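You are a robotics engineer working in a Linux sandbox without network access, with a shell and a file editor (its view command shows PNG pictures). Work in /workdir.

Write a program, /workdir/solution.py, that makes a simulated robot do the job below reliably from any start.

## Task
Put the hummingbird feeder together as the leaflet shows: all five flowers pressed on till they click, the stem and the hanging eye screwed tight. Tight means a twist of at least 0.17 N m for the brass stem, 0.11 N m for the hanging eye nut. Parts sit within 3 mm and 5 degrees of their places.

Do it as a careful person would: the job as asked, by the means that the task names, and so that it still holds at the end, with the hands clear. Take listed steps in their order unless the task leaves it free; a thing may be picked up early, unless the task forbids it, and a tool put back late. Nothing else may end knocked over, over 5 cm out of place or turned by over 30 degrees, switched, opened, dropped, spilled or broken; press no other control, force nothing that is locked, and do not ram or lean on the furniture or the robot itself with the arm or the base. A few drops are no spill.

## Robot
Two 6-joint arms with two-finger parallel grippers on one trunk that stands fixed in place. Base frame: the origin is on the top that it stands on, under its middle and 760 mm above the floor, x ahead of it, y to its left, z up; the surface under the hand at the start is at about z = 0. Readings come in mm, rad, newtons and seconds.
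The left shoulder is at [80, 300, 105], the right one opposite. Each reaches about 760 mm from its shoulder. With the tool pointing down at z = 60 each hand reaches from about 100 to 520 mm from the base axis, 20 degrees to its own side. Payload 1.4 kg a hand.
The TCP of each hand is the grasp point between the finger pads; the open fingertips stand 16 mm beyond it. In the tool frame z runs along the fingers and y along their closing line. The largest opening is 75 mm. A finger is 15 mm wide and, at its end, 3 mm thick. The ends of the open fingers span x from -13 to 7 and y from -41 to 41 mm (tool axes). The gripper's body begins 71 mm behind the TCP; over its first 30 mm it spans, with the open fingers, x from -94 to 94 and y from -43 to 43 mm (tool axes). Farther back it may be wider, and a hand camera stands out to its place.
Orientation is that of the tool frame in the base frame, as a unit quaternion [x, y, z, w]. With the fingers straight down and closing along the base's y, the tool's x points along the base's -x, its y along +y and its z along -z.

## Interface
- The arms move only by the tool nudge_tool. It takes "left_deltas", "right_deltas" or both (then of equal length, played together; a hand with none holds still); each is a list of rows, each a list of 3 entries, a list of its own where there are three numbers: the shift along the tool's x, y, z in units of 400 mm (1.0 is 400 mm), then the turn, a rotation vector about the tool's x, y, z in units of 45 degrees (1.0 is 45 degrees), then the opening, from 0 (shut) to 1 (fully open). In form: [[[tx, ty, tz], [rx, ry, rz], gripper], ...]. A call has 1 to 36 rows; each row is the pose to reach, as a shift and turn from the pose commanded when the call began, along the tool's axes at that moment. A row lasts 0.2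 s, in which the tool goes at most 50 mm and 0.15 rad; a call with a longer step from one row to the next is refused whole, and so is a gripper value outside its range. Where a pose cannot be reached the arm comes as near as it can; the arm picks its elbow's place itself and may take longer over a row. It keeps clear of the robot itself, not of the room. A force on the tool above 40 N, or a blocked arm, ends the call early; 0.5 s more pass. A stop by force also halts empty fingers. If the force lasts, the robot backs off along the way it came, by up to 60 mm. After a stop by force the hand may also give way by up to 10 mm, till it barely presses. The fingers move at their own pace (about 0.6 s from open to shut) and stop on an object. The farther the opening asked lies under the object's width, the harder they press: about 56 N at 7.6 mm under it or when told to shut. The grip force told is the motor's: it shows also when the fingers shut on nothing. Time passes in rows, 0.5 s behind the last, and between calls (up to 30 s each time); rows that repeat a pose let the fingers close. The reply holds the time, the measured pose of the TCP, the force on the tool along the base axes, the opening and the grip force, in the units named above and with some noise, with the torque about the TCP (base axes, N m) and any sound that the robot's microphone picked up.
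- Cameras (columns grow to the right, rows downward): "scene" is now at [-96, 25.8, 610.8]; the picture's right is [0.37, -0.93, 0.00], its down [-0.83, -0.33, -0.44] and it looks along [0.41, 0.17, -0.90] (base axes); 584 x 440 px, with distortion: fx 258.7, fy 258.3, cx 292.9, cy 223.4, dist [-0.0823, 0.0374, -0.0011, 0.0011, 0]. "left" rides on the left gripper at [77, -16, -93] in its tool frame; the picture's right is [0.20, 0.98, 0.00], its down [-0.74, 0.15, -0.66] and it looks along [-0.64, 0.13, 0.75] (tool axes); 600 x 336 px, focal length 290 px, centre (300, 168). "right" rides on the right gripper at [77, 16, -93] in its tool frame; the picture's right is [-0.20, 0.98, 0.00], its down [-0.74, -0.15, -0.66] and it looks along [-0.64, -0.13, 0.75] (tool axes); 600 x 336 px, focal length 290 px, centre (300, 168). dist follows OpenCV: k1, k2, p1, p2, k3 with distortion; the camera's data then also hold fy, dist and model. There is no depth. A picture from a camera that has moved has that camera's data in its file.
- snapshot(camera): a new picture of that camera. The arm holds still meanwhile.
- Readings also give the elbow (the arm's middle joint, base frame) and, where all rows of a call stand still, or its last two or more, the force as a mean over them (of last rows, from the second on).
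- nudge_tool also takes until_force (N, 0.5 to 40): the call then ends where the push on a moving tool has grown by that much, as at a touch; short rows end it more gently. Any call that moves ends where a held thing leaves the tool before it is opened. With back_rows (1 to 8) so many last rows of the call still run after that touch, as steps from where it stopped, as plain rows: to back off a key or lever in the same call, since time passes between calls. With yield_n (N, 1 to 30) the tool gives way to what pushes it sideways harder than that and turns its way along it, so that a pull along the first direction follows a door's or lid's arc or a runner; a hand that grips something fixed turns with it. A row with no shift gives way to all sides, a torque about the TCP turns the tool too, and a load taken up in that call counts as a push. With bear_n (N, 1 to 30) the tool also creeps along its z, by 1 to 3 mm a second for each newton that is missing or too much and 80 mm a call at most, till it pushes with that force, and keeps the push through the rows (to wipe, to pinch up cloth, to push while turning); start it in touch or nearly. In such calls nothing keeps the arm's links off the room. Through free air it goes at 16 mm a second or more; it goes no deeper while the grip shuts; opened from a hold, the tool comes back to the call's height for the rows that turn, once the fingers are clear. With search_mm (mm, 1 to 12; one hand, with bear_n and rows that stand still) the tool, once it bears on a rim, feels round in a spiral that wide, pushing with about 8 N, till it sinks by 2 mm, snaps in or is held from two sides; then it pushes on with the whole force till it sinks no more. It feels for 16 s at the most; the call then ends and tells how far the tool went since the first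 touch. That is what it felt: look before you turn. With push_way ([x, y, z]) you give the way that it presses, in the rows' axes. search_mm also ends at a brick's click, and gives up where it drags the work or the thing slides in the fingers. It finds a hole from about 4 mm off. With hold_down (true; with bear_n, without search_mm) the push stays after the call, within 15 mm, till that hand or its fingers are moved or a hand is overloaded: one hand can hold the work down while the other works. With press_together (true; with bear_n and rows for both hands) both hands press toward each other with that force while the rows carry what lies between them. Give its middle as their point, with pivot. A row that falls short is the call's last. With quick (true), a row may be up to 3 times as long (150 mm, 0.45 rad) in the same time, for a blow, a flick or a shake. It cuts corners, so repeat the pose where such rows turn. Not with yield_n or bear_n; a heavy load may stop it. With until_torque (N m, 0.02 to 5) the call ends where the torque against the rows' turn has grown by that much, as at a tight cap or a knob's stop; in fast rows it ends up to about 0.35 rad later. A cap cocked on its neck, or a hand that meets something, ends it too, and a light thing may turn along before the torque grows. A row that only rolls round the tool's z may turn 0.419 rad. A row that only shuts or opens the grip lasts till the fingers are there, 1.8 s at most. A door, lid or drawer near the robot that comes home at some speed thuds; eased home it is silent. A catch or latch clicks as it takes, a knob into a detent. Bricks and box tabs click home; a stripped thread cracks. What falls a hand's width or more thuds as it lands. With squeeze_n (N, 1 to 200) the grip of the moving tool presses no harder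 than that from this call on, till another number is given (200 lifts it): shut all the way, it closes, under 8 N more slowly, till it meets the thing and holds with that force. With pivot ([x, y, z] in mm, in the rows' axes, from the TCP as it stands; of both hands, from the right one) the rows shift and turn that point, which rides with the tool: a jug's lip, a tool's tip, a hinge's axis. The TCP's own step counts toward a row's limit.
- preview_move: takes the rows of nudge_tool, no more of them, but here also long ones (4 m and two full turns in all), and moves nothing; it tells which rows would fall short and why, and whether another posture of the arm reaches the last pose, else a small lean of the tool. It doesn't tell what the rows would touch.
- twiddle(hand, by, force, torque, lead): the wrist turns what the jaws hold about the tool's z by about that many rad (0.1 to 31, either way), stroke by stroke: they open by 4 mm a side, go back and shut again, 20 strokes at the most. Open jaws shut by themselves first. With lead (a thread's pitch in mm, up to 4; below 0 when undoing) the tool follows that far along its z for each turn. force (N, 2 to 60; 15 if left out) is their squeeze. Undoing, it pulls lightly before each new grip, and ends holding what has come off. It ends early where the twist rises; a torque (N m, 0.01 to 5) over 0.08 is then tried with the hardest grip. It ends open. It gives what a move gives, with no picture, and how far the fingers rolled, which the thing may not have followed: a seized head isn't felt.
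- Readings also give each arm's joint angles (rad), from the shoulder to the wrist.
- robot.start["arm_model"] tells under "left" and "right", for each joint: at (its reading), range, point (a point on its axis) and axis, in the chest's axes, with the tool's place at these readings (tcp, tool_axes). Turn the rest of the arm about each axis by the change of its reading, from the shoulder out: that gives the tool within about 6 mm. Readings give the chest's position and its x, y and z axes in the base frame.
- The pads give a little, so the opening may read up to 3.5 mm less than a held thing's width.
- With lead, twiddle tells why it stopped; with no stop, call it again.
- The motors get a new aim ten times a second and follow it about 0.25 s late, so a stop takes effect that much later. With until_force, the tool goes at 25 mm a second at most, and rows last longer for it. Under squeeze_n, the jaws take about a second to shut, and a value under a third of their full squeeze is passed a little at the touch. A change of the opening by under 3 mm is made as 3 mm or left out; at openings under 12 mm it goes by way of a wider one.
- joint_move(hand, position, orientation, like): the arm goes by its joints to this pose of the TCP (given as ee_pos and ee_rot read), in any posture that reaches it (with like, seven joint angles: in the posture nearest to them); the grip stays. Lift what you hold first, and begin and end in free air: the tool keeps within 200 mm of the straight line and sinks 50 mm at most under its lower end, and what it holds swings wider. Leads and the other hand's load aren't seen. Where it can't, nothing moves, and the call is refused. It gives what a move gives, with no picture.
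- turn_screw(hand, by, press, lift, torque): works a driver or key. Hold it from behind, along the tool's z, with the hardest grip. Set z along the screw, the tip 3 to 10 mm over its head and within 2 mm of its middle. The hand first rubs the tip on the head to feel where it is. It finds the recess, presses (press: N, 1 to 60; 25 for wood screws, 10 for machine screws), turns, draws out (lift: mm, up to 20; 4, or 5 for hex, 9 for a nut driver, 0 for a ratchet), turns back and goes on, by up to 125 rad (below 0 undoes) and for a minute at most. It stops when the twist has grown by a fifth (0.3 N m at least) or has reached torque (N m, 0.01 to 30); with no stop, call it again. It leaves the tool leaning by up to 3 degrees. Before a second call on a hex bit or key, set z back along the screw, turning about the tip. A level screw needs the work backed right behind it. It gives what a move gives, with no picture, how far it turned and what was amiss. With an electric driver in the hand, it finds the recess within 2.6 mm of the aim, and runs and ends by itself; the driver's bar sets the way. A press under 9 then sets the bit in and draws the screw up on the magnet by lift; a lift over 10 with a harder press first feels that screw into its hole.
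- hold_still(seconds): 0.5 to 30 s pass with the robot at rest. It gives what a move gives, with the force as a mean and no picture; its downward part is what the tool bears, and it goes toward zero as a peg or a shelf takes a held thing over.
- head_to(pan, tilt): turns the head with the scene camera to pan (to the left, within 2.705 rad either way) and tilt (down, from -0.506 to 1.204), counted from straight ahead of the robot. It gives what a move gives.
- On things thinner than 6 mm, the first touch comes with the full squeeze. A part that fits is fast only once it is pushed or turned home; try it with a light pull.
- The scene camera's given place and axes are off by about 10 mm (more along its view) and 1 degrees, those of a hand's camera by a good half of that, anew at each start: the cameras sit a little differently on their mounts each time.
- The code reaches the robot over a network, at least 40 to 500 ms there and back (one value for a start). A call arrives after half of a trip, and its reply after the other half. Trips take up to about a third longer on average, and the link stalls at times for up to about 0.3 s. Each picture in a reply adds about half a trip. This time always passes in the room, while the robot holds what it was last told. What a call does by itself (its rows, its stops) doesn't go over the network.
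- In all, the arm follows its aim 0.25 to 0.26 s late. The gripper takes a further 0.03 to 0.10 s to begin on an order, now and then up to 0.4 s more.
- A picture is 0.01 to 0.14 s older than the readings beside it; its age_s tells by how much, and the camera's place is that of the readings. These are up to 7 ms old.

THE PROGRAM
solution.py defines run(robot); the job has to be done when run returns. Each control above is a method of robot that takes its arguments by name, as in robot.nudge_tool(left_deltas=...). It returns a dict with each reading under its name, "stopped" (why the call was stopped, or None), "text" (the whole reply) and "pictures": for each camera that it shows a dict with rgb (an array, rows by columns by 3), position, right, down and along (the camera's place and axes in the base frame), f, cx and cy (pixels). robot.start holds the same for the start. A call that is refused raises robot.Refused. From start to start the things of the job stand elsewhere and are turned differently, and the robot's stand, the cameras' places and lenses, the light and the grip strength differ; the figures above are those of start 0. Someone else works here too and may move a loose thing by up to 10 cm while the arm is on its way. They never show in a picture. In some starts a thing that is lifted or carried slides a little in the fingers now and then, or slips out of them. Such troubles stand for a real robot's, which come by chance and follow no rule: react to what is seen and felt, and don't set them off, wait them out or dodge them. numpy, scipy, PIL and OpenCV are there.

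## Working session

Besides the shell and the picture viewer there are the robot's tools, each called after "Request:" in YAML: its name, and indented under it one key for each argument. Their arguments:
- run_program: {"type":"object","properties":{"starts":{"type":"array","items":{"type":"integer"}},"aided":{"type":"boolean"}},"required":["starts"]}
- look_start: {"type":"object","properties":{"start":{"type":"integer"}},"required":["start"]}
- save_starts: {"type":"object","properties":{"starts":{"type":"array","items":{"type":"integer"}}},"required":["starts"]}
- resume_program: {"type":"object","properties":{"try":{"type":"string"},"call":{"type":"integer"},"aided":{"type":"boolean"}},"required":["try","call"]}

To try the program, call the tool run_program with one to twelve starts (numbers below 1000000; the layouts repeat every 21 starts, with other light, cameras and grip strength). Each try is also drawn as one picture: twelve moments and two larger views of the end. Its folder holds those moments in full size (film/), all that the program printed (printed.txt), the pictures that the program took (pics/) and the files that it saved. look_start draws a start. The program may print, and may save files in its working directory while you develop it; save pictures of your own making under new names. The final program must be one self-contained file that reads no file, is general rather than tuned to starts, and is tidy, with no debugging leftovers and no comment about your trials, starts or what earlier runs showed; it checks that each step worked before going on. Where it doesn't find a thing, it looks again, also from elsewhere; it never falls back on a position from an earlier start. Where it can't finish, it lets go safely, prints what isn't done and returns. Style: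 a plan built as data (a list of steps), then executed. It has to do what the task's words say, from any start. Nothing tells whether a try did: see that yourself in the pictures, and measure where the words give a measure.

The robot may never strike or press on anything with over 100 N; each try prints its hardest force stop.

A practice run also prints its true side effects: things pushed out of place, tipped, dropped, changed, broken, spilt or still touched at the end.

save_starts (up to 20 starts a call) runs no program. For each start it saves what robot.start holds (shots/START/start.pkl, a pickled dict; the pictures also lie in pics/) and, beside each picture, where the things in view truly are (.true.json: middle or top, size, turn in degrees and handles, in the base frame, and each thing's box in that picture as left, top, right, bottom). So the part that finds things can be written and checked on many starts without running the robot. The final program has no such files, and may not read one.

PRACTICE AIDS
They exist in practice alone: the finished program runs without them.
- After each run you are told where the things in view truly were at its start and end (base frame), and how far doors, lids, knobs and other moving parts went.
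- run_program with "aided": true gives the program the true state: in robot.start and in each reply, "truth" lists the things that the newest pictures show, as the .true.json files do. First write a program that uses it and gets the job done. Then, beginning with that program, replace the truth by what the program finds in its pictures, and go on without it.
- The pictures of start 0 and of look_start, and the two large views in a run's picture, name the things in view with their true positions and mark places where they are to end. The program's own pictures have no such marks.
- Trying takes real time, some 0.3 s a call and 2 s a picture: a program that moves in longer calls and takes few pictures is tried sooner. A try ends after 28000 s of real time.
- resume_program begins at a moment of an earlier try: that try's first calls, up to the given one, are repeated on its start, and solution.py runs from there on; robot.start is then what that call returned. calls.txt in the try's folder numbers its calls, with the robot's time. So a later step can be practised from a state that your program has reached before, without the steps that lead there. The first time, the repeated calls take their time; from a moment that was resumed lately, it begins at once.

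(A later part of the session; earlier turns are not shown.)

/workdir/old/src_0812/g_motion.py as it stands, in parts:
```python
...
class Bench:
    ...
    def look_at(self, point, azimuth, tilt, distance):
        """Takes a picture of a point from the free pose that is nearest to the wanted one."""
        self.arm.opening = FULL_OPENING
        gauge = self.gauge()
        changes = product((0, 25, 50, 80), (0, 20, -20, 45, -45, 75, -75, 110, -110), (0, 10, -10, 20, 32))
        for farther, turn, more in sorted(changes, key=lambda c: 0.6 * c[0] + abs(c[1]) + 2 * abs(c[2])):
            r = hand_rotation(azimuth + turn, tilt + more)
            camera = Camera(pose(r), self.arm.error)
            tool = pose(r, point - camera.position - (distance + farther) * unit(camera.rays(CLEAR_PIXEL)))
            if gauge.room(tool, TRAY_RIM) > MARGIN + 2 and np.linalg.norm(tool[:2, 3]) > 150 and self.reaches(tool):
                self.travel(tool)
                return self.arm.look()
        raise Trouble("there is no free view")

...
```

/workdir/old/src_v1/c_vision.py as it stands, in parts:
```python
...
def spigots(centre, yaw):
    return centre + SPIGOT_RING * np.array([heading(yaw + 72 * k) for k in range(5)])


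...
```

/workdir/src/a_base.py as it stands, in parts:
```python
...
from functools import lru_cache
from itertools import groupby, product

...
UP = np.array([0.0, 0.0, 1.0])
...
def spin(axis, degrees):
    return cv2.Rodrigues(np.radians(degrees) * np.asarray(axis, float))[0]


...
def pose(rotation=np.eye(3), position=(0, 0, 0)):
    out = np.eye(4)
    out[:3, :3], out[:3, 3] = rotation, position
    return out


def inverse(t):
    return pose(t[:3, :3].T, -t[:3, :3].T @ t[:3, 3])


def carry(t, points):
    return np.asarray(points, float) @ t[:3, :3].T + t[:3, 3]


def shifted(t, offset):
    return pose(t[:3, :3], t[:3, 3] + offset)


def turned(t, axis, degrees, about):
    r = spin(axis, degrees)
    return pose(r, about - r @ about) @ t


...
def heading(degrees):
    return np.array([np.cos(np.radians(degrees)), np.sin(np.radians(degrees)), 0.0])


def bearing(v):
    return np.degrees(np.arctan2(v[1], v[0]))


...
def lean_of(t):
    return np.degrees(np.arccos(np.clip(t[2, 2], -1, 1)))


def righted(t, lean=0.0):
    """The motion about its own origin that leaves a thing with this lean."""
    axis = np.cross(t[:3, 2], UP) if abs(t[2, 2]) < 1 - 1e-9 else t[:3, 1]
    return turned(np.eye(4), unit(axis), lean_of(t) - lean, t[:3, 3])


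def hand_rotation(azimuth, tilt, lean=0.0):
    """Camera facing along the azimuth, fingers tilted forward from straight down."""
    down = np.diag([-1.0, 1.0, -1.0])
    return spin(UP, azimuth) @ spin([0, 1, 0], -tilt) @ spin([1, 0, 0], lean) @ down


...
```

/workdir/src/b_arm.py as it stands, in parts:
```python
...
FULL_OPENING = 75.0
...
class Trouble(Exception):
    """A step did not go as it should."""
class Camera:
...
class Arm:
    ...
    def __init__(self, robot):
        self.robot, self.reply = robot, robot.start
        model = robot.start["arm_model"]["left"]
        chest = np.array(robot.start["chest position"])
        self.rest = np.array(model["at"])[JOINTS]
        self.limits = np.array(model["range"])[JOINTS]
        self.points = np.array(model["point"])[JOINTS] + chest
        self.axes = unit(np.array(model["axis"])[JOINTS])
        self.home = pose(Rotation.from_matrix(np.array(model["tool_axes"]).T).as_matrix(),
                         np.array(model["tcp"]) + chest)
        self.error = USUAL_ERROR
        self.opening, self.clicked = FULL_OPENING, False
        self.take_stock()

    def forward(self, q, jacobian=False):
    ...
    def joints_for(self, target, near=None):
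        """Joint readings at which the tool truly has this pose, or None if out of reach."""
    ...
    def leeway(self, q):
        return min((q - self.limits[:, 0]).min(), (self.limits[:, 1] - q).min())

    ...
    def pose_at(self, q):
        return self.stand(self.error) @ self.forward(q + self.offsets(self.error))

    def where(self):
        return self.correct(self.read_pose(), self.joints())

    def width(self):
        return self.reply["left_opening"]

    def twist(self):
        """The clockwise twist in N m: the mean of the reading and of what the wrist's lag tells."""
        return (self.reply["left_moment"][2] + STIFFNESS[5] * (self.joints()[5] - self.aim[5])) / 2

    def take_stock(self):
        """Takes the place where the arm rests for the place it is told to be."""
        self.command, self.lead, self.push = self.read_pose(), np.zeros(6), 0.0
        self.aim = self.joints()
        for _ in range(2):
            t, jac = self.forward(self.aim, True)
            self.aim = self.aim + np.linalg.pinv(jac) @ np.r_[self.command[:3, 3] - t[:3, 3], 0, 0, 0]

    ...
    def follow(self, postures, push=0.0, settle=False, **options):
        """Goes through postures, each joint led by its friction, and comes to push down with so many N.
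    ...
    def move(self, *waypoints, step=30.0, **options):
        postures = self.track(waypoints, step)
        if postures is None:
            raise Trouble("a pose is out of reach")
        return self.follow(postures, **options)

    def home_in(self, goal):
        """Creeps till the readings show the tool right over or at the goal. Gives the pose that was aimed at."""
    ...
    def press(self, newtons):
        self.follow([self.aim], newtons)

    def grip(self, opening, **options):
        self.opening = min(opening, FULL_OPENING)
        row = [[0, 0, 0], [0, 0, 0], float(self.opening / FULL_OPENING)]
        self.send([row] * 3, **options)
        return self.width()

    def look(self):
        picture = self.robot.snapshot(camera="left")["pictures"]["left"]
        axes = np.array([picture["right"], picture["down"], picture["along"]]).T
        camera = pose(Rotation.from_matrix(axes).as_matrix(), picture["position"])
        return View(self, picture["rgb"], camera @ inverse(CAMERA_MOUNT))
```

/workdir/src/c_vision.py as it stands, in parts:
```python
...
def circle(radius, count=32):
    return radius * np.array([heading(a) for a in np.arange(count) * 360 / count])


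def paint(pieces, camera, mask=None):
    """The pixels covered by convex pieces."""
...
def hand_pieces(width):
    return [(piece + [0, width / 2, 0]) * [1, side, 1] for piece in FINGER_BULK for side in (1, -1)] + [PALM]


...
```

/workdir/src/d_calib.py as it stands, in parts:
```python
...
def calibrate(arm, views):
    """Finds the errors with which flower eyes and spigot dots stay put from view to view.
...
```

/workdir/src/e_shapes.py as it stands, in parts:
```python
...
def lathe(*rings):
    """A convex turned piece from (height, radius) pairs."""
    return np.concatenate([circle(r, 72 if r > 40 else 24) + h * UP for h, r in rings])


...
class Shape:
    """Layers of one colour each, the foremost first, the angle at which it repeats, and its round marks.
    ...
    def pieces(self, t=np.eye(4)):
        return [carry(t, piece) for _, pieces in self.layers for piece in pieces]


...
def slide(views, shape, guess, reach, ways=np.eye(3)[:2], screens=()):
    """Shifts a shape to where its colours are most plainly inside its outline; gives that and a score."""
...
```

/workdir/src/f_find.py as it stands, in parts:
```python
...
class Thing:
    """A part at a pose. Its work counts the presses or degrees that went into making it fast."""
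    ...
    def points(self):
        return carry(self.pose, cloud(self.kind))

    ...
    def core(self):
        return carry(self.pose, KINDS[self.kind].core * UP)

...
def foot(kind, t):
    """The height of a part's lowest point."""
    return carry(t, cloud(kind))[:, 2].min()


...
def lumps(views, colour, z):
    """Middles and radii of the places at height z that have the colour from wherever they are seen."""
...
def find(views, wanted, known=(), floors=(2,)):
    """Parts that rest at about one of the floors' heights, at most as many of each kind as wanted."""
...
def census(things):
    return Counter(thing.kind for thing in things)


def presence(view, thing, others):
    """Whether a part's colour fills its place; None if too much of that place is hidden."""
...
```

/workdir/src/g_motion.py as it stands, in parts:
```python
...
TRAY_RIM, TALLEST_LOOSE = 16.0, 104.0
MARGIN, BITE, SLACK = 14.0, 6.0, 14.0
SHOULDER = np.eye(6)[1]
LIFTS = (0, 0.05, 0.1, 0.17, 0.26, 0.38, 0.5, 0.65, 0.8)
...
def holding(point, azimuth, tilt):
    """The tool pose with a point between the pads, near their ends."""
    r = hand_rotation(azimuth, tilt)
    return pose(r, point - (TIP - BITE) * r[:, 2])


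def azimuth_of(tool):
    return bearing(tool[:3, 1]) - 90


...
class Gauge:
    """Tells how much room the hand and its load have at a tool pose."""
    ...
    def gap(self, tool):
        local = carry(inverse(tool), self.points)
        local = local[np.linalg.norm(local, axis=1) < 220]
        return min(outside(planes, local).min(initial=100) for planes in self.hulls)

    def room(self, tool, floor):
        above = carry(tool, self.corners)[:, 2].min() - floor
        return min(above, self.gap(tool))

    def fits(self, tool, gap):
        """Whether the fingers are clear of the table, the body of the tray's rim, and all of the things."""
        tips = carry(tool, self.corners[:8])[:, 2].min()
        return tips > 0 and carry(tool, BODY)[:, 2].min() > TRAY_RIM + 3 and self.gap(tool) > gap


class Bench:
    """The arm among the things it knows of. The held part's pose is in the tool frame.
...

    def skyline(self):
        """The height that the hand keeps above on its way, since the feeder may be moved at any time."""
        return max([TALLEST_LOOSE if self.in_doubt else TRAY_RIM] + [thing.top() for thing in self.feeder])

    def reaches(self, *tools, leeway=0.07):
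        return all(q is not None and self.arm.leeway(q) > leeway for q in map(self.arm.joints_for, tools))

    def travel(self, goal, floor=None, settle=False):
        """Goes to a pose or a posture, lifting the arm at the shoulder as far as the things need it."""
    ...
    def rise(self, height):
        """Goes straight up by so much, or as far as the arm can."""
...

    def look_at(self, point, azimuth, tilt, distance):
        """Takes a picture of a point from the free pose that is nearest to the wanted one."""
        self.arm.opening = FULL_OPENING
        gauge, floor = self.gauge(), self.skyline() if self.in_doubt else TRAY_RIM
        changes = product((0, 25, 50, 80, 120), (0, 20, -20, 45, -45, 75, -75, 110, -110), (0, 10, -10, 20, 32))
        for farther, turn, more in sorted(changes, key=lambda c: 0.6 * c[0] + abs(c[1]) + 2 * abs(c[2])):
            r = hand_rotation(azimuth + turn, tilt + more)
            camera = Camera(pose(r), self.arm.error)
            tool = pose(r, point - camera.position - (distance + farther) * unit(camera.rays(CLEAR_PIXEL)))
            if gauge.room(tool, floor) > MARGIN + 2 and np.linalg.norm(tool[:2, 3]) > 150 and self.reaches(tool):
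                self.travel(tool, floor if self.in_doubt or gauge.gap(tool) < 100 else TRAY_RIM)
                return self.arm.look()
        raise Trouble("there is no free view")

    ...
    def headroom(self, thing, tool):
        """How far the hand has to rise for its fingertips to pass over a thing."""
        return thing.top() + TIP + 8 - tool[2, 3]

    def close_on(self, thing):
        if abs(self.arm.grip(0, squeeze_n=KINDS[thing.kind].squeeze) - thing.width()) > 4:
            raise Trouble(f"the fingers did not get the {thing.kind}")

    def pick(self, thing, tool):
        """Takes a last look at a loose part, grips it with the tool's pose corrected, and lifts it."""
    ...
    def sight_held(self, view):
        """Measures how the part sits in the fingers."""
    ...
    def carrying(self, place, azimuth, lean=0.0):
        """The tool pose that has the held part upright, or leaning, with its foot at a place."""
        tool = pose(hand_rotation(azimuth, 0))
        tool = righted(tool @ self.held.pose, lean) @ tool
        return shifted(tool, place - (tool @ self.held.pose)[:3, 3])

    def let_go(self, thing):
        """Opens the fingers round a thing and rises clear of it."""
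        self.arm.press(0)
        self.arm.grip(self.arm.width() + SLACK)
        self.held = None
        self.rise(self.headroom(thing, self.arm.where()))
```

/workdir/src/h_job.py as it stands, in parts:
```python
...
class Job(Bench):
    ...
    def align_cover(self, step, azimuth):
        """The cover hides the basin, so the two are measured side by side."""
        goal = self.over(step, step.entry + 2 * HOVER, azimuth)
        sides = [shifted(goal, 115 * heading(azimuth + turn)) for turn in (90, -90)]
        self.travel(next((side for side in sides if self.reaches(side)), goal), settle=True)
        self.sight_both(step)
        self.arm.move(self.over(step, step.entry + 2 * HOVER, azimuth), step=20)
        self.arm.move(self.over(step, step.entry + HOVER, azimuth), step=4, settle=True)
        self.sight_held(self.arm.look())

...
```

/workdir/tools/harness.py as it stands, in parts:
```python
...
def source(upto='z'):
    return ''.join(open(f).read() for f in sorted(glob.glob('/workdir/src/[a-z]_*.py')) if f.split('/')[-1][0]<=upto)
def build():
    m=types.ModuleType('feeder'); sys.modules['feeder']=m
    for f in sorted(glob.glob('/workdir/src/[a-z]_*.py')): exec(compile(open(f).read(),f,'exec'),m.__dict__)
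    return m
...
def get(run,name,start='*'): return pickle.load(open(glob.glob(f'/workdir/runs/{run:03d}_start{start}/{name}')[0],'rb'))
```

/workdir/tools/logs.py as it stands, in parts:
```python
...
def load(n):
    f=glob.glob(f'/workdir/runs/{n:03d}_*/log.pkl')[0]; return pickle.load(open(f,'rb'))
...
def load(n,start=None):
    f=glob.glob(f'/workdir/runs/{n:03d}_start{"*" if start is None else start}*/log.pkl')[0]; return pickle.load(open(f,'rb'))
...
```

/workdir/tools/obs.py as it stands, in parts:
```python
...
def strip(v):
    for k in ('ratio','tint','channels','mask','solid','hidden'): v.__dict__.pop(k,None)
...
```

```bash
cd /workdir; python3 - <<'E'
def sub(f,a,b):
    s=open(f).read(); assert s.count(a)==1,(f,a,s.count(a)); open(f,'w').write(s.replace(a,b))
sub('src/g_motion.py','self.travel(tool, floor if self.in_doubt or gauge.gap(tool) < 100 else TRAY_RIM)','self.travel(tool)')
sub('tools/harness.py',"return ''.join(open(f).read() for f in sorted(glob.glob('/workdir/src/[a-z]_*.py')) if f.split('/')[-1][0]<=upto)","return '\\n\\n\\n'.join(open(f).read().strip() for f in sorted(glob.glob('/workdir/src/[a-z]_*.py')) if f.split('/')[-1][0]<=upto)+'\\n'")
E
rm src/h_job.py
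cat > src/h_watch.py <<'E'
# ---------------------------------------------------------------- keeping track of the feeder and the parts

# Where the hand looks at the table from: the TCP, the azimuth, the tilt and the lean.
SURVEY = [((230, 320, 150), -60, 20, 10), ((290, 430, 150), -80, -10, 10), ((260, 380, 150), 80, 5, -20),
          ((260, 410, 150), 150, -10, 0), ((290, 370, 150), 90, 20, -20), ((340, 220, 150), 70, -5, -10),
          ((270, 120, 150), 20, -5, -10), ((270, -50, 160), 30, 5, -20), ((190, -100, 160), -70, 20, 0),
          ((230, 30, 150), -60, 10, 0), ((230, 180, 150), -70, 0, 10), ((310, 160, 150), -130, -10, 10),
          ((250, -40, 150), -110, 20, 0), ((250, -60, 150), -140, 5, 10)]
WORK_SPOTS = np.array([[190, -25, 0], [185, -50, 0], [180, -75, 0], [175, -100, 0]], float)
TRAY_HALF = 110.0
COVER_FOOT, COVER_TOP, FLOWER_FOOT = 28.0, 39.5, 40.0
SPIGOTS = circle(SPIGOT_RING, 5)
STUD, ROD_END = lathe((58, 3.7), (69, 3.7)), lathe((145, 2.8), (155.6, 2.8))


class Watch(Bench):
    """Finds things and looks the feeder over. The feeder's parts are listed from the basin upward."""

    def __init__(self, robot):
        super().__init__(robot)
        self.calibrated, self.tours = False, 0
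        self.tray, self.spare = None, WORK_SPOTS

    def tour(self):
        """Pictures of the whole table, from other places each time."""
        shift = 22 * heading(137 * self.tours) * bool(self.tours)
        self.tours += 1
        self.arm.opening, views = FULL_OPENING, []
        gauge = self.gauge()
        for position, *angles in SURVEY:
            q = self.arm.joints_for(pose(hand_rotation(*angles), position + shift))
            raised = [] if q is None else [q - lift * SHOULDER for lift in LIFTS[:6]]
            q = next((q for q in raised if gauge.room(self.arm.pose_at(q), TALLEST_LOOSE) > MARGIN + 8), None)
            if q is not None:
                self.travel(q, TALLEST_LOOSE, settle=not self.calibrated)
                views.append(self.arm.look())
        return views

    def survey(self, views):
        """Finds the loose parts anew, looking again while some are missing. It adds to the views given."""
        wanted = Counter({name: kind.count for name, kind in KINDS.items()}) - census(self.feeder)
        for _ in range(3 if wanted else 0):
            views = views[-16:] + self.tour()
            self.calibrated = self.calibrated or calibrate(self.arm, views) >= 12
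            for floors in ((2,), (2, 22, COVER_TOP)) if self.calibrated else ():
                self.loose = find(views, wanted, self.feeder, floors)
                if census(self.loose) == wanted:
                    return self.ground()
        return self.ground()

    def ground(self):
        """Notes where the parts were first seen, and sets those near the table's height on it or on the tray."""
        small = np.array([thing.core() for thing in self.loose if thing.kind not in ("basin", "cover")])
        if self.tray is None and len(small):
            self.tray = (small.min(0) + small.max(0)) / 2
        for thing in self.loose:
            height = foot(thing.kind, thing.pose)
            if height < 11:
                on_tray = self.tray is not None and np.abs(thing.core() - self.tray)[:2].max() < TRAY_HALF
                thing.pose = shifted(thing.pose, (TRAY_FLOOR * on_tray - height) * UP)
            if thing.kind == "cover" and self.spare is WORK_SPOTS:
                self.spare = np.r_[thing.pose[:3, 3] * [1, 1, 0] + np.r_[[[0, 0, 0]], circle(55, 6)], WORK_SPOTS]

    def shift_feeder(self, motion):
        for thing in self.feeder:
            thing.pose = motion @ thing.pose

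    def add_to_feeder(self, thing):
        self.feeder = sorted(self.feeder + [thing], key=lambda t: t.pose[2, 3])

    def feeder_shape(self):
        if len(self.feeder) == 1:
            return SHAPES["basin"]
        stub = {"cover": STUD, "flower": STUD, "cup": ROD_END}.get(self.feeder[-1].kind)
        layers = [] if stub is None else [("yellow", [stub])]
        for colour, things in groupby(self.feeder[:0:-1], lambda t: t.kind != "flower" and KINDS[t.kind].colour):
            layers.append((colour, [piece for t in things for piece in t.pieces(inverse(self.feeder[0].pose))]))
        return Shape(layers, 72, {"dot": SPIGOTS + (COVER_FOOT + SPIGOT_Z) * UP,
                                  "eye": SPIGOTS + (FLOWER_FOOT + EYE_Z) * UP})

    def ports(self):
        """The flowers on the feeder, by the numbers of their spigots."""
        frame = inverse(self.feeder[0].pose)
        return {round(bearing(carry(frame, t.core())) / 72) % 5: t for t in self.feeder if t.kind == "flower"}

    def sight_feeder(self, view, point):
        """Measures where a point of the feeder is as seen from here. Tells whether the feeder was seen."""
        shape, before = self.feeder_shape(), self.feeder[0].pose
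        screens = self.held.pieces(view.tool()) if self.held else []
        t, _ = slide([view], shape, before, 14, screens=screens)
        spread = [3, 3, 3, 0.15, 0.15, 5] if shape.period else [3, 3, 0 if self.held else 2, 0, 0, 0]
        found = fit(view, shape, t, spread, point, screens=screens)
        if found.support < 0.4 or abs(found.pose[2, 3]) > 10:
            return False
        upright = righted(found.pose) @ found.pose
        upright = shifted(upright, carry(found.pose, point) - carry(upright, point))
        taken = self.ports()
        turn = max(range(5), key=lambda k: sum(((i + k) % 5 in taken) == (sort == "eye") for sort, i in found.marks))
        self.shift_feeder(upright @ pose(spin(UP, -72 * turn)) @ inverse(before))
        return True

    def find_feeder(self):
        """Looks for the cover's red disc round its last place. Gives the pictures, or none if it is not found."""
        cover, views = self.feeder[1], []
        last = cover.core()
        for turns in ((0, 45), (-45, 0), (70, -70), (25, -25)):
            outward = self.arm.outward(cover.core())
            views += [self.look_at(cover.core(), outward + turn, 20, 330) for turn in turns]
            near = [lump for lump in lumps(views, "red", last[2]) if np.linalg.norm(lump[0] - last) < 170]
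            middle, radius = max(near, key=lambda lump: lump[1], default=(last, 0))
            if radius > 25:
                self.shift_feeder(pose(position=(middle - cover.core()) * [1, 1, 0]))
            if any(self.sight_feeder(view, COVER_TOP * UP) for view in views[::-1]):
                return views
        return []

    def look_at_feeder(self, thing, turn=0):
        """Takes a picture of a part of the feeder and gives it, if it shows the feeder."""
        middle = thing.points().mean(0)
        view = self.look_at(middle, self.arm.outward(middle) + turn, 12, 190)
        return view if self.sight_feeder(view, carry(inverse(self.feeder[0].pose), middle)) else None

    def checklist(self):
        """What is looked for on the feeder: its topmost part and a flower on each spigot."""
        top, ports = [t for t in self.feeder if t.kind != "flower"][-1], self.ports()
        spots = SPIGOTS + FLOWER_FOOT * UP if len(self.feeder) > 1 else []
        return [top] + [ports.get(i) or Thing("flower", self.feeder[0].pose @ pose(position=spot), work=1)
                        for i, spot in enumerate(spots)]

    def at_its_height(self, view, thing):
        if thing in self.feeder[:2]:
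            return True
        shape = SHAPES[thing.kind]
        turns = [thing.pose @ pose(spin(UP, turn)) for turn in (range(0, 180, 20) if shape.period else [0])]
        found = max((fit(view, shape, t, [0.1, 0.1, 2, 0, 0, 20 * bool(shape.period)]) for t in turns),
                    key=lambda f: f.support)
        return found.support > 0.4 and abs(found.pose[2, 3] - thing.pose[2, 3]) < 3

    def inspect(self):
        """Looks the feeder over. What two pictures show to be otherwise than thought is noted as a trouble."""
        doubts, seated, misses = dict.fromkeys(range(len(self.checklist())), 0), False, 0
        for turn in (0, 50, -50, 20, 80, -80, -20):
            unsettled = [i for i, doubt in doubts.items() if 0 <= doubt < 2] or [0] * (not seated and doubts[0] < 0)
            if not unsettled or misses == 2:
                break
            view = self.look_at_feeder(self.checklist()[unsettled[0]], turn)
            if view is None:
                misses += 1
                continue
            seated = seated or self.at_its_height(view, self.checklist()[0])
            for i, thing in enumerate(self.checklist()):
                there = thing in self.feeder[:2] or presence(view, thing, [t for t in self.feeder if t is not thing])
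                if there is not None:
                    doubts[i] += -1 if there == (thing in self.feeder) else 1
        if misses == 2:
            raise Trouble("the feeder is not where it was")
        things, remarks = self.checklist(), []
        for thing in (things[i] for i, doubt in doubts.items() if doubt > 0):
            remarks.append(f"a {thing.kind} is {'missing' if thing in self.feeder else 'on unexpectedly'}")
            (self.feeder.remove if thing in self.feeder else self.add_to_feeder)(thing)
        if not seated and things[0] in self.feeder:
            things[0].fast = False
            remarks.append(f"the {things[0].kind} is not seen at its height")
        if remarks:
            raise Trouble(", ".join(remarks))
E
cat > src/i_job.py <<'E'
# ---------------------------------------------------------------- the job

HOVER = 6.0
DITHER = np.r_[np.zeros((2, 3)), circle(2.2, 6)[[0, 3, 1, 4, 2, 5]], circle(4.2, 6)[[0, 3, 1, 4, 2, 5]]]
UPRIGHT_ENOUGH = {"stem": (0, 7), "nut": (0, 12, 20, 28), "flower": (0, 10, 18), "cup": (0, 15, 25, 32)}
ON_ITS_SIDE = (85, 92, 99)
TURNS = sorted(range(-105, 106, 15), key=abs)
# How far a twist reading must exceed the twist asked for, given the wrist's friction, and where turning stops.
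TWIST_SURE, TWIST_AMPLE = 0.15, 0.22


class Job(Watch):
    """Builds the feeder."""

    # Fetching and putting down

    def places(self, lean, spots, turns=TURNS):
        """Tool poses that bring the held part down at a free spot with this lean."""
        gauge = Gauge(self.loose + self.feeder, self.held.width() + SLACK, self.held)
        for turn, spot in product(turns, spots):
            tool = self.carrying(spot, self.arm.outward(spot) + turn, lean)
            tool = shifted(tool, (spot[2] - foot(self.held.kind, tool @ self.held.pose)) * UP)
            if gauge.fits(tool, 8) and self.reaches(tool, shifted(tool, 30 * UP)):
                yield tool

    def put_down(self, leans, spots, turns=TURNS):
        """Lowers the held part at the first lean and spot that will do. Gives it as it should come to rest."""
        tool = next((tool for lean in leans for tool in self.places(lean, spots, turns)), None)
        if tool is None:
            raise Trouble(f"there is no place to put the {self.held.kind}")
        self.travel(shifted(tool, 30 * UP))
        self.arm.move(shifted(tool, 6 * UP), step=6)
        self.arm.move(tool, step=2)
        kind, t = self.held.kind, tool @ self.held.pose
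        lean = min(KINDS[kind].leans, key=lambda a: abs(a - lean_of(t)))
        t, self.held = righted(t, lean) @ t, None
        return Thing(kind, shifted(t, -foot(kind, t) * UP), upturned=lean == 180)

    def upending(self, thing):
        """A grasp of a fallen part and the least lean at which it can then be put down, or None."""
        grasps = list(self.grasps(thing, (0, 12, -12, 20, -20, 26, -26, 31, -31, 35, -35)))
        self.loose.remove(thing)
        try:
            for lean, tool in product(ON_ITS_SIDE if thing.upturned else UPRIGHT_ENOUGH[thing.kind], grasps):
                self.held = Thing(thing.kind, inverse(tool) @ thing.pose, thing.upturned)
                if next(self.places(lean + 2, self.spare[:7]), None) is not None:
                    return tool, lean
            return None
        finally:
            self.loose, self.held = self.loose + [thing], None

    def stand_up(self, thing):
        """Turns a fallen part toward upright on the table, or first lays it across the arm where that can be done."""
        tool, lean = self.upending(thing) or (next(self.grasps(thing, (0, 12, 24)), None), None)
        if tool is None:
            raise Trouble(f"the {thing.kind} lies where the hand cannot take it")
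        leans, turns = ([lean_of(thing.pose)], (90, -90, 70, -70)) if lean is None else (lean + np.arange(7), TURNS)
        self.pick(thing, tool)
        self.sight_held(self.arm.look())
        self.loose.append(self.put_down(leans, self.spare, turns))
        self.let_go(self.loose[-1])

    def fetch(self, kind, tilts):
        """Takes a part of this kind upright into the hand."""
        for _ in range(5):
            things = sorted((t for t in self.loose if t.kind == kind), key=lambda t: round(lean_of(t.pose) / 20))
            if not things:
                raise Trouble(f"no {kind} is in sight")
            for thing in things:
                tool = next(self.grasps(thing, tilts), None) if lean_of(thing.pose) < 20 else None
                if tool is not None:
                    return self.pick(thing, tool)
            if lean_of(things[-1].pose) < 20:
                raise Trouble(f"the {kind} stands where the hand cannot take it")
            self.stand_up(things[-1])
        raise Trouble(f"the {kind} does not get upright")

    def stand_basin(self, step):
        """Brings the basin to where the arm has room to work on the feeder's top."""
        self.fetch(step.kind, (25, 30, 20))
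        spots = sorted(WORK_SPOTS, key=lambda s: any(np.linalg.norm((t.core() - s)[:2]) < 145 for t in self.loose))
        self.add_to_feeder(self.put_down([0], spots))
        return self.feeder[0]

    # Setting parts on

    def seat(self, step, height):
        """The point of the feeder, in its own frame, where the step's part goes."""
        if step.kind != "flower":
            return height * UP
        return SPIGOTS[min(set(range(5)) - set(self.ports()))] + height * UP

    def over(self, step, height, azimuth):
        return self.carrying(carry(self.feeder[0].pose, self.seat(step, height)), azimuth)

    def clear_height(self, step):
        """The height on the feeder at which the step's part passes over all of it."""
        return max(step.entry, max(t.top() for t in self.feeder) - self.feeder[0].pose[2, 3]) + HOVER

    def tilts_for(self, point):
        """The hand's tilts with which it can work at a point."""
        azimuth = self.arm.outward(point) + 30
        return [tilt for tilt in (12, 18, 25, 30) if self.reaches(holding(point, azimuth, tilt))] or [30]

    def sight_both(self, step):
        view = self.arm.look()
        self.sight_held(view)
        if not self.sight_feeder(view, self.seat(step, step.entry)):
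            raise Trouble("the feeder is not where it was")

    def align(self, step, azimuth):
        """Brings the held part just over its seat, measuring both in the same pictures."""
        for _ in range(4):
            self.sight_both(step)
            goal = self.over(step, step.entry + HOVER, azimuth)
            if np.linalg.norm((goal - self.arm.where())[:3, 3]) < 3:
                return
            self.arm.move(shifted(goal, max(self.arm.where()[2, 3] - goal[2, 3], 0) * UP), goal, step=8, settle=True)

    def align_cover(self, step, azimuth):
        """The cover hides the basin, so the two are measured side by side."""
        high = self.clear_height(step) + 2 * HOVER
        self.travel(shifted(self.over(step, high, azimuth), 115 * heading(azimuth + 90)), settle=True)
        self.sight_both(step)
        self.arm.move(self.over(step, high, azimuth), step=20)
        self.arm.move(self.over(step, step.entry + HOVER, azimuth), step=5, settle=True)
        self.sight_held(self.arm.look())

    def offset_from(self, step, height):
        """Where the held part's foot is from its seat at a height."""
        return (self.arm.where() @ self.held.pose)[:3, 3] - carry(self.feeder[0].pose, self.seat(step, height))

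    def lower(self, step, azimuth, offset):
        """Lowers the held part gently and tells whether it went on, down to where it should rest."""
        start = self.arm.home_in(shifted(self.over(step, step.entry + 2, azimuth), offset))
        depth = step.entry - step.rest
        self.arm.move(shifted(start, -(2 + min(depth, 8)) * UP), step=1.5)
        self.arm.press(3)
        if depth > 8:
            if self.offset_from(step, step.entry)[2] > -5.5:
                return False
            self.arm.move(shifted(start, -(2 + depth) * UP), step=3, push=3)
        if step.kind == "cover":
            return abs(self.offset_from(step, step.rest)[2]) < 6
        self.sight_both(step)
        miss = self.offset_from(step, step.rest)
        return np.linalg.norm(miss[:2]) < 4.5 and -4 < miss[2] < min(0.55 * depth, 4)

    def set_on(self, step):
        """Fetches the step's part and leaves it, still gripped, loosely on its seat."""
        high, axis = self.clear_height(step), self.feeder[0].pose[:3, 3]
        self.fetch(step.kind, self.tilts_for(axis + (high + KINDS[step.kind].holds[0][0] + 5) * UP))
        outward, turns = self.arm.outward(axis), (50, 40, 30, 15) if step.pitch else ()
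        azimuth = outward + next((a for a in turns if self.reaches(self.over(step, high + 3, outward + a))), 0)
        if step.kind != "cover":
            self.travel(self.over(step, high, azimuth), settle=True)
        for offset in DITHER:
            (self.align_cover if step.kind == "cover" else self.align)(step, azimuth)
            if self.lower(step, azimuth, spin(UP, azimuth) @ offset):
                break
            self.rise(HOVER + 2 - self.offset_from(step, step.entry)[2] + self.arm.where()[2, 3]
                      - self.arm.pose_at(self.arm.aim)[2, 3])
            self.arm.follow([self.arm.aim], settle=True)
        else:
            raise Trouble(f"the {step.kind} does not go on")
        yaw = pose(spin(UP, bearing((self.arm.where() @ self.held.pose)[:3, 0])))
        if step.kind == "cover":
            self.feeder[0].pose = shifted(yaw, self.feeder[0].pose[:3, 3])
        thing, self.held = Thing(step.kind, shifted(yaw, carry(self.feeder[0].pose, self.seat(step, step.seat)))), None
        self.add_to_feeder(thing)
        return thing

    def take_hold(self, thing):
        """Comes down on a part of the feeder and grips it."""
        if self.look_at_feeder(thing) is None:
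            raise Trouble("the feeder is not where it was")
        tool = holding(thing.grip(), self.arm.outward(thing.grip()), self.tilts_for(thing.grip() + 20 * UP)[0])
        heights = [shifted(tool, share * (self.headroom(thing, tool) + 7) * UP) for share in (1, 0.7, 0.4)]
        self.arm.opening, self.arm.clicked = thing.width() + SLACK, False
        self.travel(next(filter(self.reaches, heights), tool))
        self.arm.move(tool, step=5)
        self.close_on(thing)

    # The ways to make a part fast

    def rest(self, thing, step):
        """Parts that only lie on their seats need nothing more."""

    def clip(self, thing, step):
        """Presses harder and harder till the part clicks.

        One that is seen on its spigot and takes a second full press without a click is on already.
        """
        thing.work += 1
        for newtons in range(8, 34, 4):
            if not self.arm.clicked:
                self.arm.press(newtons)
        if not self.arm.clicked and thing.work < 2:
            raise Trouble(f"the {thing.kind} does not click")

    def screw(self, thing, step):
        """Turns a part down stroke by stroke till the twist rises, then tightens it."""
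        axis, tilt = thing.grip(), 180 - lean_of(self.arm.where())
        first, last = (self.farthest_turn(axis + 3 * UP, tilt, sense) for sense in (1, -1))
        needed, limit = 360 * (step.rest - step.seat) / step.pitch, 0.12
        enough = max(thing.work, needed) + 0.6 * needed
        while thing.work < enough:
            tool = self.arm.pose_at(self.arm.aim)
            pace = {"step": 10.5, "until_torque": limit} if thing.work > 0.7 * needed else {}
            self.arm.press(5 if thing.work < 300 else 10)
            stopped = self.arm.move(*arc(tool, last, axis), push=self.arm.push, **pace)
            stiff = stopped or self.arm.twist() > 0.2
            thing.work += clockwise(tool, azimuth_of(self.arm.where()))
            self.regrip(thing, holding(axis, first, tilt))
            if stiff and self.tighten(thing, step):
                return
            limit += 0.04 * stopped
        raise Trouble(f"the {thing.kind} does not get tight")

    def farthest_turn(self, point, tilt, sense):
        """The last azimuth, going to one side, at which the hand can hold a point."""
        azimuths = self.arm.outward(point) + sense * np.arange(0, 121, 5)
        within = takewhile(lambda a: self.reaches(holding(point, a, tilt), leeway=0.1), azimuths[1:])
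        return [azimuths[0], *within][-1]

    def regrip(self, thing, tool):
        """Opens, turns back about the part and grips it again."""
        self.arm.press(0)
        self.arm.grip(thing.width() + SLACK)
        self.arm.move(*arc(tool, azimuth_of(self.arm.where()), thing.grip())[::-1], tool)
        self.close_on(thing)

    def tighten(self, thing, step):
        """Turns on by small steps with the hardest grip, holding the feeder down. Tells if the twist was there."""
        self.arm.grip(0, squeeze_n=200)
        self.arm.press(14)
        tool, excess = self.arm.pose_at(self.arm.aim), []
        for angle in range(3, 46, 3):
            self.arm.move(turned(tool, UP, -angle, thing.grip()), push=14)
            excess.append(self.arm.twist() - step.twist)
            if excess[-1] > TWIST_AMPLE or angle > 18 and excess[-1] < 0:
                break
        self.arm.move(turned(tool, UP, 4 - angle, thing.grip()), push=14)
        return excess[-1] > TWIST_AMPLE or np.mean(excess[-3:]) > TWIST_SURE

    # Running the plan

    def steps_left(self):
        """The steps of the plan whose parts are not yet fast on the feeder."""
        done = census(thing for thing in self.feeder if thing.fast)
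        return [step for i, step in enumerate(PLAN) if census(PLAN[:i + 1])[step.kind] > done[step.kind]]

    def do(self, step):
        """Does what is left of a step and checks the result."""
        thing = next((t for t in self.feeder if t.kind == step.kind and not t.fast), None)
        if thing:
            self.take_hold(thing)
        else:
            thing = step.bring(self, step)
        step.finish(self, thing, step)
        thing.fast = True
        self.let_go(thing)
        self.inspect()

    def free_hand(self):
        """Puts down what the hand still holds, opens it and rises."""
        self.arm.press(0)
        if self.held and self.arm.width() > self.held.width() - 6:
            self.rise(max(30, self.skyline() + MARGIN - foot(self.held.kind, self.arm.where() @ self.held.pose)))
            self.loose.append(self.put_down([0, lean_of(pose(hand_rotation(0, 0)) @ self.held.pose)], self.spare))
        self.held = None
        self.arm.grip(self.arm.width() + SLACK)
        self.rise(60)

    def take_stock(self):
        """Frees the hand and finds out anew where everything is. A bare basin counts as a loose part."""
        self.free_hand()
        views = self.find_feeder() if len(self.feeder) > 1 else []
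        if views:
            self.inspect()
        elif len(self.feeder) > 2:
            raise Trouble("the feeder is not found")
        else:
            self.feeder = []
        self.survey(views)
        self.in_doubt = False

    def withdraw(self):
        """Leaves the hand open, high above the table and away from the feeder."""
        try:
            self.free_hand()
            self.travel(pose(hand_rotation(0, 10), [280, 300, 200]))
        except (Trouble, self.arm.robot.Refused) as trouble:
            print(f"Trouble while withdrawing the hand: {trouble}")
        self.arm.grip(FULL_OPENING)


def clockwise(tool, azimuth):
    """How far a tool has to turn clockwise to face along an azimuth."""
    return (azimuth_of(tool) - azimuth + 20) % 360 - 20


def arc(tool, azimuth, axis):
    """Poses that turn a tool clockwise about an upright axis till it faces along an azimuth."""
    sweep = clockwise(tool, azimuth)
    return [turned(tool, UP, -a, axis) for a in np.linspace(0, sweep, int(abs(sweep) / 15) + 2)[1:]]


@dataclass
class Step:
    """A part, how it is brought to its place and how it is made fast there.

    Heights are those of its foot on the feeder: where it meets its seat, where it rests loosely and
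    where it ends. The twist is the least that counts as tight, in N m.
    """
    text: str
    kind: str
    bring: object
    finish: object
    entry: float = 0.0
    rest: float = 0.0
    seat: float = 0.0
    pitch: float = 0.0
    twist: float = 0.0


PLAN = [
    Step("stand the basin within reach", "basin", Job.stand_basin, Job.rest),
    Step("lay the cover on the basin", "cover", Job.set_on, Job.rest, entry=61, rest=COVER_FOOT, seat=COVER_FOOT),
    *[Step(f"press flower {n} on till it clicks", "flower", Job.set_on, Job.clip,
           entry=48.5, rest=41, seat=FLOWER_FOOT) for n in range(1, 6)],
    Step("screw the brass stem tight", "stem", Job.set_on, Job.screw,
         entry=69, rest=65, seat=58, pitch=1.25, twist=0.17),
    Step("slide the ant moat cup onto the stem", "cup", Job.set_on, Job.rest, entry=156, rest=117.5, seat=117.5),
    Step("screw the hanging eye tight", "nut", Job.set_on, Job.screw,
         entry=156, rest=152, seat=145.7, pitch=1.0, twist=0.11),
]
PATIENCE = 9


def execute(job):
    """Works through the plan, taking stock after each trouble, till it is done or makes no headway."""
    fewest_left = len(PLAN)
    while (job.in_doubt or job.steps_left()) and job.setbacks < PATIENCE:
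        try:
            if job.in_doubt:
                job.take_stock()
            else:
                job.do(job.steps_left()[0])
                if len(job.steps_left()) < fewest_left:
                    fewest_left, job.setbacks = len(job.steps_left()), 0
        except (Trouble, job.arm.robot.Refused) as trouble:
            print(f"Trouble: {trouble}")
            job.in_doubt, job.setbacks = True, job.setbacks + 1


def run(robot):
    job = Job(robot)
    execute(job)
    job.withdraw()
    if job.steps_left():
        print("Not done: " + "; ".join(step.text for step in job.steps_left()))
    else:
        print("The feeder is put together" + (", but the last check failed." if job.in_doubt else "."))
E
sed -i 's/from itertools import groupby, product/from itertools import groupby, product, takewhile/' src/a_base.py
sed -i 's/def take_stock(self):/def anchor(self):/; s/self.take_stock()/self.anchor()/' src/b_arm.py
grep -n "fit sight_feeder" runs/030_start7/dev.txt | awk '$1 ~ /\[(134|393|655|804|651|647|796)\]/' | cut -c1-140; grep -n "\[393\]\|\[655\]\|\[804\]" runs/030_start7/dev.txt | cut -c1-150
```

```text
68:[134]   fit sight_feeder feeder s0.74 [183.6 -16.4   3.9] lean 1.2 yaw -62 marks d1 | basin[184, -20, 35]t0y-111
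168:[393]   fit sight_feeder feeder s0.58 [205.  -56.4   4.3] lean 0.9 yaw -95 marks d0e3e2 | basin[202, -59, 35]t0y-57
201:[647]   fit sight_feeder feeder s0.61 [206.3 -57.    4.5] lean 0.9 yaw -94 marks d0e1 | basin[204, -60, 35]t0y-57
206:[655]   fit sight_feeder feeder s0.55 [207.4 -56.5   4. ] lean 0.8 yaw -94 marks d0e1e2e4 | basin[204, -60, 35]t0y-57
223:[796]   fit sight_feeder feeder s0.55 [207.2 -57.3   4.4] lean 1.0 yaw -95 marks d0e2 | basin[204, -60, 35]t0y-57
228:[804]   fit sight_feeder feeder s0.55 [206.1 -57.1   4.3] lean 1.0 yaw -95 marks d0e2 | basin[204, -59, 35]t0y-57
166:[393]   fit sight_held stem s0.68 [205.3 -55.8  69.9] lean 1.0 yaw 6 marks  | stem[202, -60, 115]t0y6
167:[393]   held grip [-0.1 -0.   6.7] axis [-0.17  0.   -0.98]
168:[393]   fit sight_feeder feeder s0.58 [205.  -56.4   4.3] lean 0.9 yaw -95 marks d0e3e2 | basin[202, -59, 35]t0y-57
169:[393] SEATED stem [-0.05 -0.39  0.61]
204:[655]   fit sight_held cup s0.76 [206.5 -52.6 122.2] lean 0.5 yaw -68 marks  | cup[204, -59, 132]t0y-158
205:[655]   held grip [-3.8 -0.2  6.3] axis [-0.31  0.01 -0.95]
206:[655]   fit sight_feeder feeder s0.55 [207.4 -56.5   4. ] lean 0.8 yaw -94 marks d0e1e2e4 | basin[204, -60, 35]t0y-57
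207:[655] SEATED cup [-1.93 -0.02  0.74]
226:[804]   fit sight_held nut s0.82 [206.7 -54.8 155.6] lean 0.3 yaw -34 marks  | nut[205, -60, 172]t0y-33 walnut[298, -459, 23]t0y-150 walnut[334, -
227:[804]   held grip [2.5 0.2 7.9] axis [-0.33 -0.01 -0.95]
228:[804]   fit sight_feeder feeder s0.55 [206.1 -57.1   4.3] lean 1.0 yaw -95 marks d0e2 | basin[204, -59, 35]t0y-57
229:[804] SEATED nut [ 1.    0.17 -0.69]
```

```bash
cd /workdir; python3 - <<'E'
def sub(f,a,b):
    s=open(f).read(); assert s.count(a)==1,(f,a,s.count(a)); open(f,'w').write(s.replace(a,b))
sub('src/i_job.py','''            self.rise(HOVER + 2 - self.offset_from(step, step.entry)[2] + self.arm.where()[2, 3]
                      - self.arm.pose_at(self.arm.aim)[2, 3])
            self.arm.follow([self.arm.aim], settle=True)
''','''            self.arm.move(self.over(step, step.entry + HOVER, azimuth), step=4, settle=True)
''')
E
cat > tools/mock.py <<'E'
"""kinematic dry run: no pictures, perfect arm"""
import sys; sys.path.insert(0,'/workdir/tools')
from harness import *
F=build(); globals().update({k:v for k,v in F.__dict__.items() if not k.startswith('__')})
class Rb:
    class Refused(Exception): pass
    start=pickle.load(open('/workdir/shots/7/start.pkl','rb'))
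class M: path=[]; rows=0; calls=0; width=75; job=None; ext=[]
def play(s,postures,**o):
    q=s.aim; M.rows+=len(postures); M.calls+=1
    g=M.job.gauge()
    for p in postures:
        assert s.leeway(p)>-0.02,('limit',p)
        c=carry(s.pose_at(p),g.corners); c=c[c[:,2]<130]
        if len(c): M.ext.append(np.r_[c.min(0),c.max(0)])
    s.reply=dict(s.reply); a=np.array(s.reply['left_joint angles']); a[JOINTS]=q; s.reply['left_joint angles']=a; s.reply['left_ee_pos']=s.forward(q)[:3,3]
    return False
Arm.play=play
def grip(s,o,**k):
    s.opening=min(o,75); s.reply=dict(s.reply); s.reply['left_opening']=s.opening; M.calls+=1; return s.opening
Arm.grip=grip
def close_on(s,t): s.arm.grip(t.width()); s.arm.opening=0
Bench.close_on=close_on
class V:
    def __init__(s,a): s.t=a.where(); s.e=a.error; s.hidden=paint(hand_pieces(a.width()),Camera(np.eye(4),a.error))>0
    def tool(s): return s.t
    def camera(s): return Camera(s.t,s.e)
    solid={'red':np.ones(SIZE,bool),'yellow':np.ones(SIZE,bool)}
def look(a):
    a.reply=dict(a.reply); a.reply['left_opening']=a.opening or a.width(); M.calls+=1; return V(a)
Arm.look=look
F.refine=lambda v,k,t,r: Fit(t,1)
Bench.sight_held=lambda s,v:None
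Watch.sight_feeder=lambda s,v,p:True
Watch.at_its_height=lambda s,v,t:True
_p=F.presence
F.presence=lambda v,t,o: None if _p(v,t,o) is None else t in M.job.feeder
def mk(kind,x,y,z=4,lean=0,yaw=0):
    t=pose(spin(UP,yaw)@spin([0,1,0],lean)); th=Thing(kind,t,upturned=lean==180); th.pose=shifted(t,np.array([x,y,0])-th.core()*[1,1,0]+(z-foot(kind,t))*UP); return th
def layout(tx=340,stem=(0,0),nut=(0,0)):
    j=Job(Rb); M.job=j; j.arm.reply=dict(j.arm.reply); j.calibrated=True
    j.loose=[mk('basin',tx-10,-110,0),mk('cover',tx-25,430,0),mk('cup',tx+60,240),mk('stem',tx+60,142 if not stem[0] else 142,4,*stem),mk('nut',tx-10,140,4,*nut)]+[mk('flower',tx+x,y) for x,y in((-72,262),(-12,262),(-72,201),(-12,201),(-70,139))]
    j.ground(); j.free_hand(); j.in_doubt=False; return j
def fake_screw(j,th,st):
    tilt=180-lean_of(j.arm.where()); a=[j.farthest_turn(th.grip()+3*UP,tilt,s)-j.arm.outward(th.grip()) for s in(1,-1)]
    print('   sweep',np.round(a),'tilt %.0f'%tilt); ax=th.grip(); o=j.arm.outward(ax)
    j.arm.move(*arc(j.arm.pose_at(j.arm.aim),o+a[1],ax),push=10); j.regrip(th,holding(ax,o+a[0],tilt))
for s in PLAN:
    if s.pitch: s.finish=fake_screw
    if s.kind=='flower': s.finish=Job.rest
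if __name__=='__main__':
    for tx,move in((340,None),(240,None),(340,(70,-70)),(340,(-60,-70)),(340,(95,20))):
        j=layout(tx); print('==',tx,move); M.ext=[]
        while j.steps_left():
            st=j.steps_left()[0]; M.rows=M.calls=0; t0=time.time()
            try:
                j.do(st)
                if st.kind=='cover' and move: j.shift_feeder(pose(position=(*move,0)))
                if st.kind in('cover','stem','cup','nut'):
                    j.in_doubt=True; F.lumps=lambda *a:[]; j.find_feeder(); j.inspect(); j.tour(); j.in_doubt=False
            except Trouble as e: print('TROUBLE',st.text,e); traceback.print_exc(limit=-4); break
            if st.kind!='flower': print(st.kind,'rows',M.rows,'calls',M.calls,'cpu %.1f'%(time.time()-t0))
        j.withdraw(); E=np.array(M.ext); print('extent',E[:,:3].min(0),E[:,3:].max(0))
E
time python3 tools/mock.py
```

```text
== 340 None
basin rows 73 calls 15 cpu 0.6
cover rows 321 calls 55 cpu 4.9
   sweep [ 105. -105.] tilt 12
stem rows 377 calls 63 cpu 6.7
cup rows 347 calls 61 cpu 7.0
   sweep [ 65. -60.] tilt 12
TROUBLE screw the hanging eye tight there is no free view
extent [  62.26 -186.6    -5.02] [482.6  512.78 130.  ]
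== 240 None
basin rows 76 calls 15 cpu 0.6
cover rows 330 calls 55 cpu 5.1
   sweep [ 105. -105.] tilt 12
stem rows 377 calls 63 cpu 7.1
cup rows 350 calls 61 cpu 7.0
   sweep [ 65. -60.] tilt 12
TROUBLE screw the hanging eye tight there is no free view
extent [  51.84 -186.33   -5.02] [426.69 517.27 130.  ]
== 340 (70, -70)
basin rows 73 calls 15 cpu 0.6
cover rows 325 calls 55 cpu 4.7
TROUBLE press flower 1 on till it clicks a pose is out of reach
extent [ 102.   -186.6    -5.02] [461.2  512.78 130.  ]
== 340 (-60, -70)
basin rows 73 calls 15 cpu 0.5
cover rows 329 calls 55 cpu 4.0
   sweep [ 80. -80.] tilt 12
stem rows 362 calls 61 cpu 6.1
cup rows 336 calls 57 cpu 6.0
   sweep [ 55. -55.] tilt 18
TROUBLE screw the hanging eye tight there is no free view
extent [  19.61 -208.36   -5.02] [472.59 512.78 130.  ]
== 340 (95, 20)
basin rows 73 calls 15 cpu 0.6
cover rows 326 calls 55 cpu 5.2
   sweep [ 95. -90.] tilt 12
stem rows 368 calls 61 cpu 6.5
cup rows 330 calls 57 cpu 6.3
   sweep [ 65. -65.] tilt 18
TROUBLE screw the hanging eye tight there is no free view
extent [ 102.   -186.6    -5.02] [472.59 512.78 130.  ]Traceback (most recent call last):
  File "/workdir/tools/mock.py", line 60, in <module>
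    j.in_doubt=True; F.lumps=lambda *a:[]; j.find_feeder(); j.inspect(); j.tour(); j.in_doubt=False
                                                            ~~~~~~~~~^^
  File "/workdir/src/h_watch.py", line 146, in inspect
    view = self.look_at_feeder(self.checklist()[unsettled[0]], turn)
  File "/workdir/src/h_watch.py", line 120, in look_at_feeder
    view = self.look_at(middle, self.arm.outward(middle) + turn, 12, 190)
  File "/workdir/src/g_motion.py", line 120, in look_at
    raise Trouble("there is no free view")
feeder.Trouble: there is no free view
Traceback (most recent call last):
  File "/workdir/tools/mock.py", line 60, in <module>
    j.in_doubt=True; F.lumps=lambda *a:[]; j.find_feeder(); j.inspect(); j.tour(); j.in_doubt=False
                                                            ~~~~~~~~~^^
  File "/workdir/src/h_watch.py", line 146, in inspect
    view = self.look_at_feeder(self.checklist()[unsettled[0]], turn)
  File "/workdir/src/h_watch.py", line 120, in look_at_feeder
    view = self.look_at(middle, self.arm.outward(middle) + turn, 12, 190)
  File "/workdir/src/g_motion.py", line 120, in look_at
    raise Trouble("there is no free view")
feeder.Trouble: there is no free view
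Traceback (most recent call last):
  File "/workdir/tools/mock.py", line 57, in <module>
    j.do(st)
    ~~~~^^^^
  File "/workdir/src/i_job.py", line 257, in do
    thing = step.bring(self, step)
  File "/workdir/src/i_job.py", line 156, in set_on
    self.travel(self.over(step, high, azimuth), settle=True)
    ~~~~~~~~~~~^^^^^^^^^^^^^^^^^^^^^^^^^^^^^^^^^^^^^^^^^^^^^
  File "/workdir/src/g_motion.py", line 81, in travel
    raise Trouble("a pose is out of reach")
feeder.Trouble: a pose is out of reach
Traceback (most recent call last):
  File "/workdir/tools/mock.py", line 60, in <module>
    j.in_doubt=True; F.lumps=lambda *a:[]; j.find_feeder(); j.inspect(); j.tour(); j.in_doubt=False
                                                            ~~~~~~~~~^^
  File "/workdir/src/h_watch.py", line 146, in inspect
    view = self.look_at_feeder(self.checklist()[unsettled[0]], turn)
  File "/workdir/src/h_watch.py", line 120, in look_at_feeder
    view = self.look_at(middle, self.arm.outward(middle) + turn, 12, 190)
  File "/workdir/src/g_motion.py", line 120, in look_at
    raise Trouble("there is no free view")
feeder.Trouble: there is no free view
Traceback (most recent call last):
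  File "/workdir/tools/mock.py", line 60, in <module>
    j.in_doubt=True; F.lumps=lambda *a:[]; j.find_feeder(); j.inspect(); j.tour(); j.in_doubt=False
                                                            ~~~~~~~~~^^
  File "/workdir/src/h_watch.py", line 146, in inspect
    view = self.look_at_feeder(self.checklist()[unsettled[0]], turn)
  File "/workdir/src/h_watch.py", line 120, in look_at_feeder
    view = self.look_at(middle, self.arm.outward(middle) + turn, 12, 190)
  File "/workdir/src/g_motion.py", line 120, in look_at
    raise Trouble("there is no free view")
feeder.Trouble: there is no free view

real	2m9.761s
user	2m28.641s
sys	0m0.193s
```

```bash
cd /workdir; python3 - <<'E'
def sub(f,a,b):
    s=open(f).read(); assert s.count(a)==1,(f,a,s.count(a)); open(f,'w').write(s.replace(a,b))
sub('src/g_motion.py','''    def look_at(self, point, azimuth, tilt, distance):''','''    def look_at(self, point, azimuth, tilt, distance, floor=None):''')
sub('src/g_motion.py','self.gauge(), self.skyline() if self.in_doubt else TRAY_RIM','self.gauge(), floor or self.floor()')
sub('src/g_motion.py','''    def skyline(self):
        """The height that the hand keeps above on its way, since the feeder may be moved at any time."""
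        return max([TALLEST_LOOSE if self.in_doubt else TRAY_RIM] + [thing.top() for thing in self.feeder])
''','''    def floor(self):
        """The height above which there is nothing but what the arm knows of."""
        return TALLEST_LOOSE if self.in_doubt else TRAY_RIM

    def skyline(self):
        """The height that the hand keeps above on its way, since the feeder may be moved at any time."""
        return max([self.floor()] + [thing.top() for thing in self.feeder])
''')
sub('src/h_watch.py','outward + turn, 20, 330) for turn in turns]','outward + turn, 20, 330, self.skyline()) for turn in turns]')
sub('src/i_job.py','''        high, axis = self.clear_height(step), self.feeder[0].pose[:3, 3]
        self.fetch(step.kind, self.tilts_for(axis + (high + KINDS[step.kind].holds[0][0] + 5) * UP))
        outward, turns = self.arm.outward(axis), (50, 40, 30, 15) if step.pitch else ()
''','''        high = self.clear_height(step)
        point = carry(self.feeder[0].pose, self.seat(step, high + KINDS[step.kind].holds[0][0] + 5))
        self.fetch(step.kind, self.tilts_for(point))
        outward, turns = self.arm.outward(point), (50, 40, 30, 15) if step.pitch else ()
''')
sub('tools/mock.py',"((340,None),(240,None),(340,(70,-70)),(340,(-60,-70)),(340,(95,20)))","eval(sys.argv[1])")
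sub('tools/mock.py',"traceback.print_exc(limit=-4)","print([f.name for f in traceback.extract_tb(e.__traceback__)])")
E
(python3 tools/mock.py "((340,(70,-70)),(240,(35,-93)),(340,(-60,-70)))" > /tmp/m1.txt 2>&1 &  python3 tools/mock.py "((340,(95,20)),(340,(0,40)),(340,(-70,60)))" > /tmp/m2.txt 2>&1; wait; cat /tmp/m1.txt /tmp/m2.txt)
```

```text
  File "/workdir/tools/mock.py", line 52
    for tx,move ineval(sys.argv[1]):
                ^^^^^^
SyntaxError: invalid syntax
  File "/workdir/tools/mock.py", line 52
    for tx,move ineval(sys.argv[1]):
                ^^^^^^
SyntaxError: invalid syntax
```

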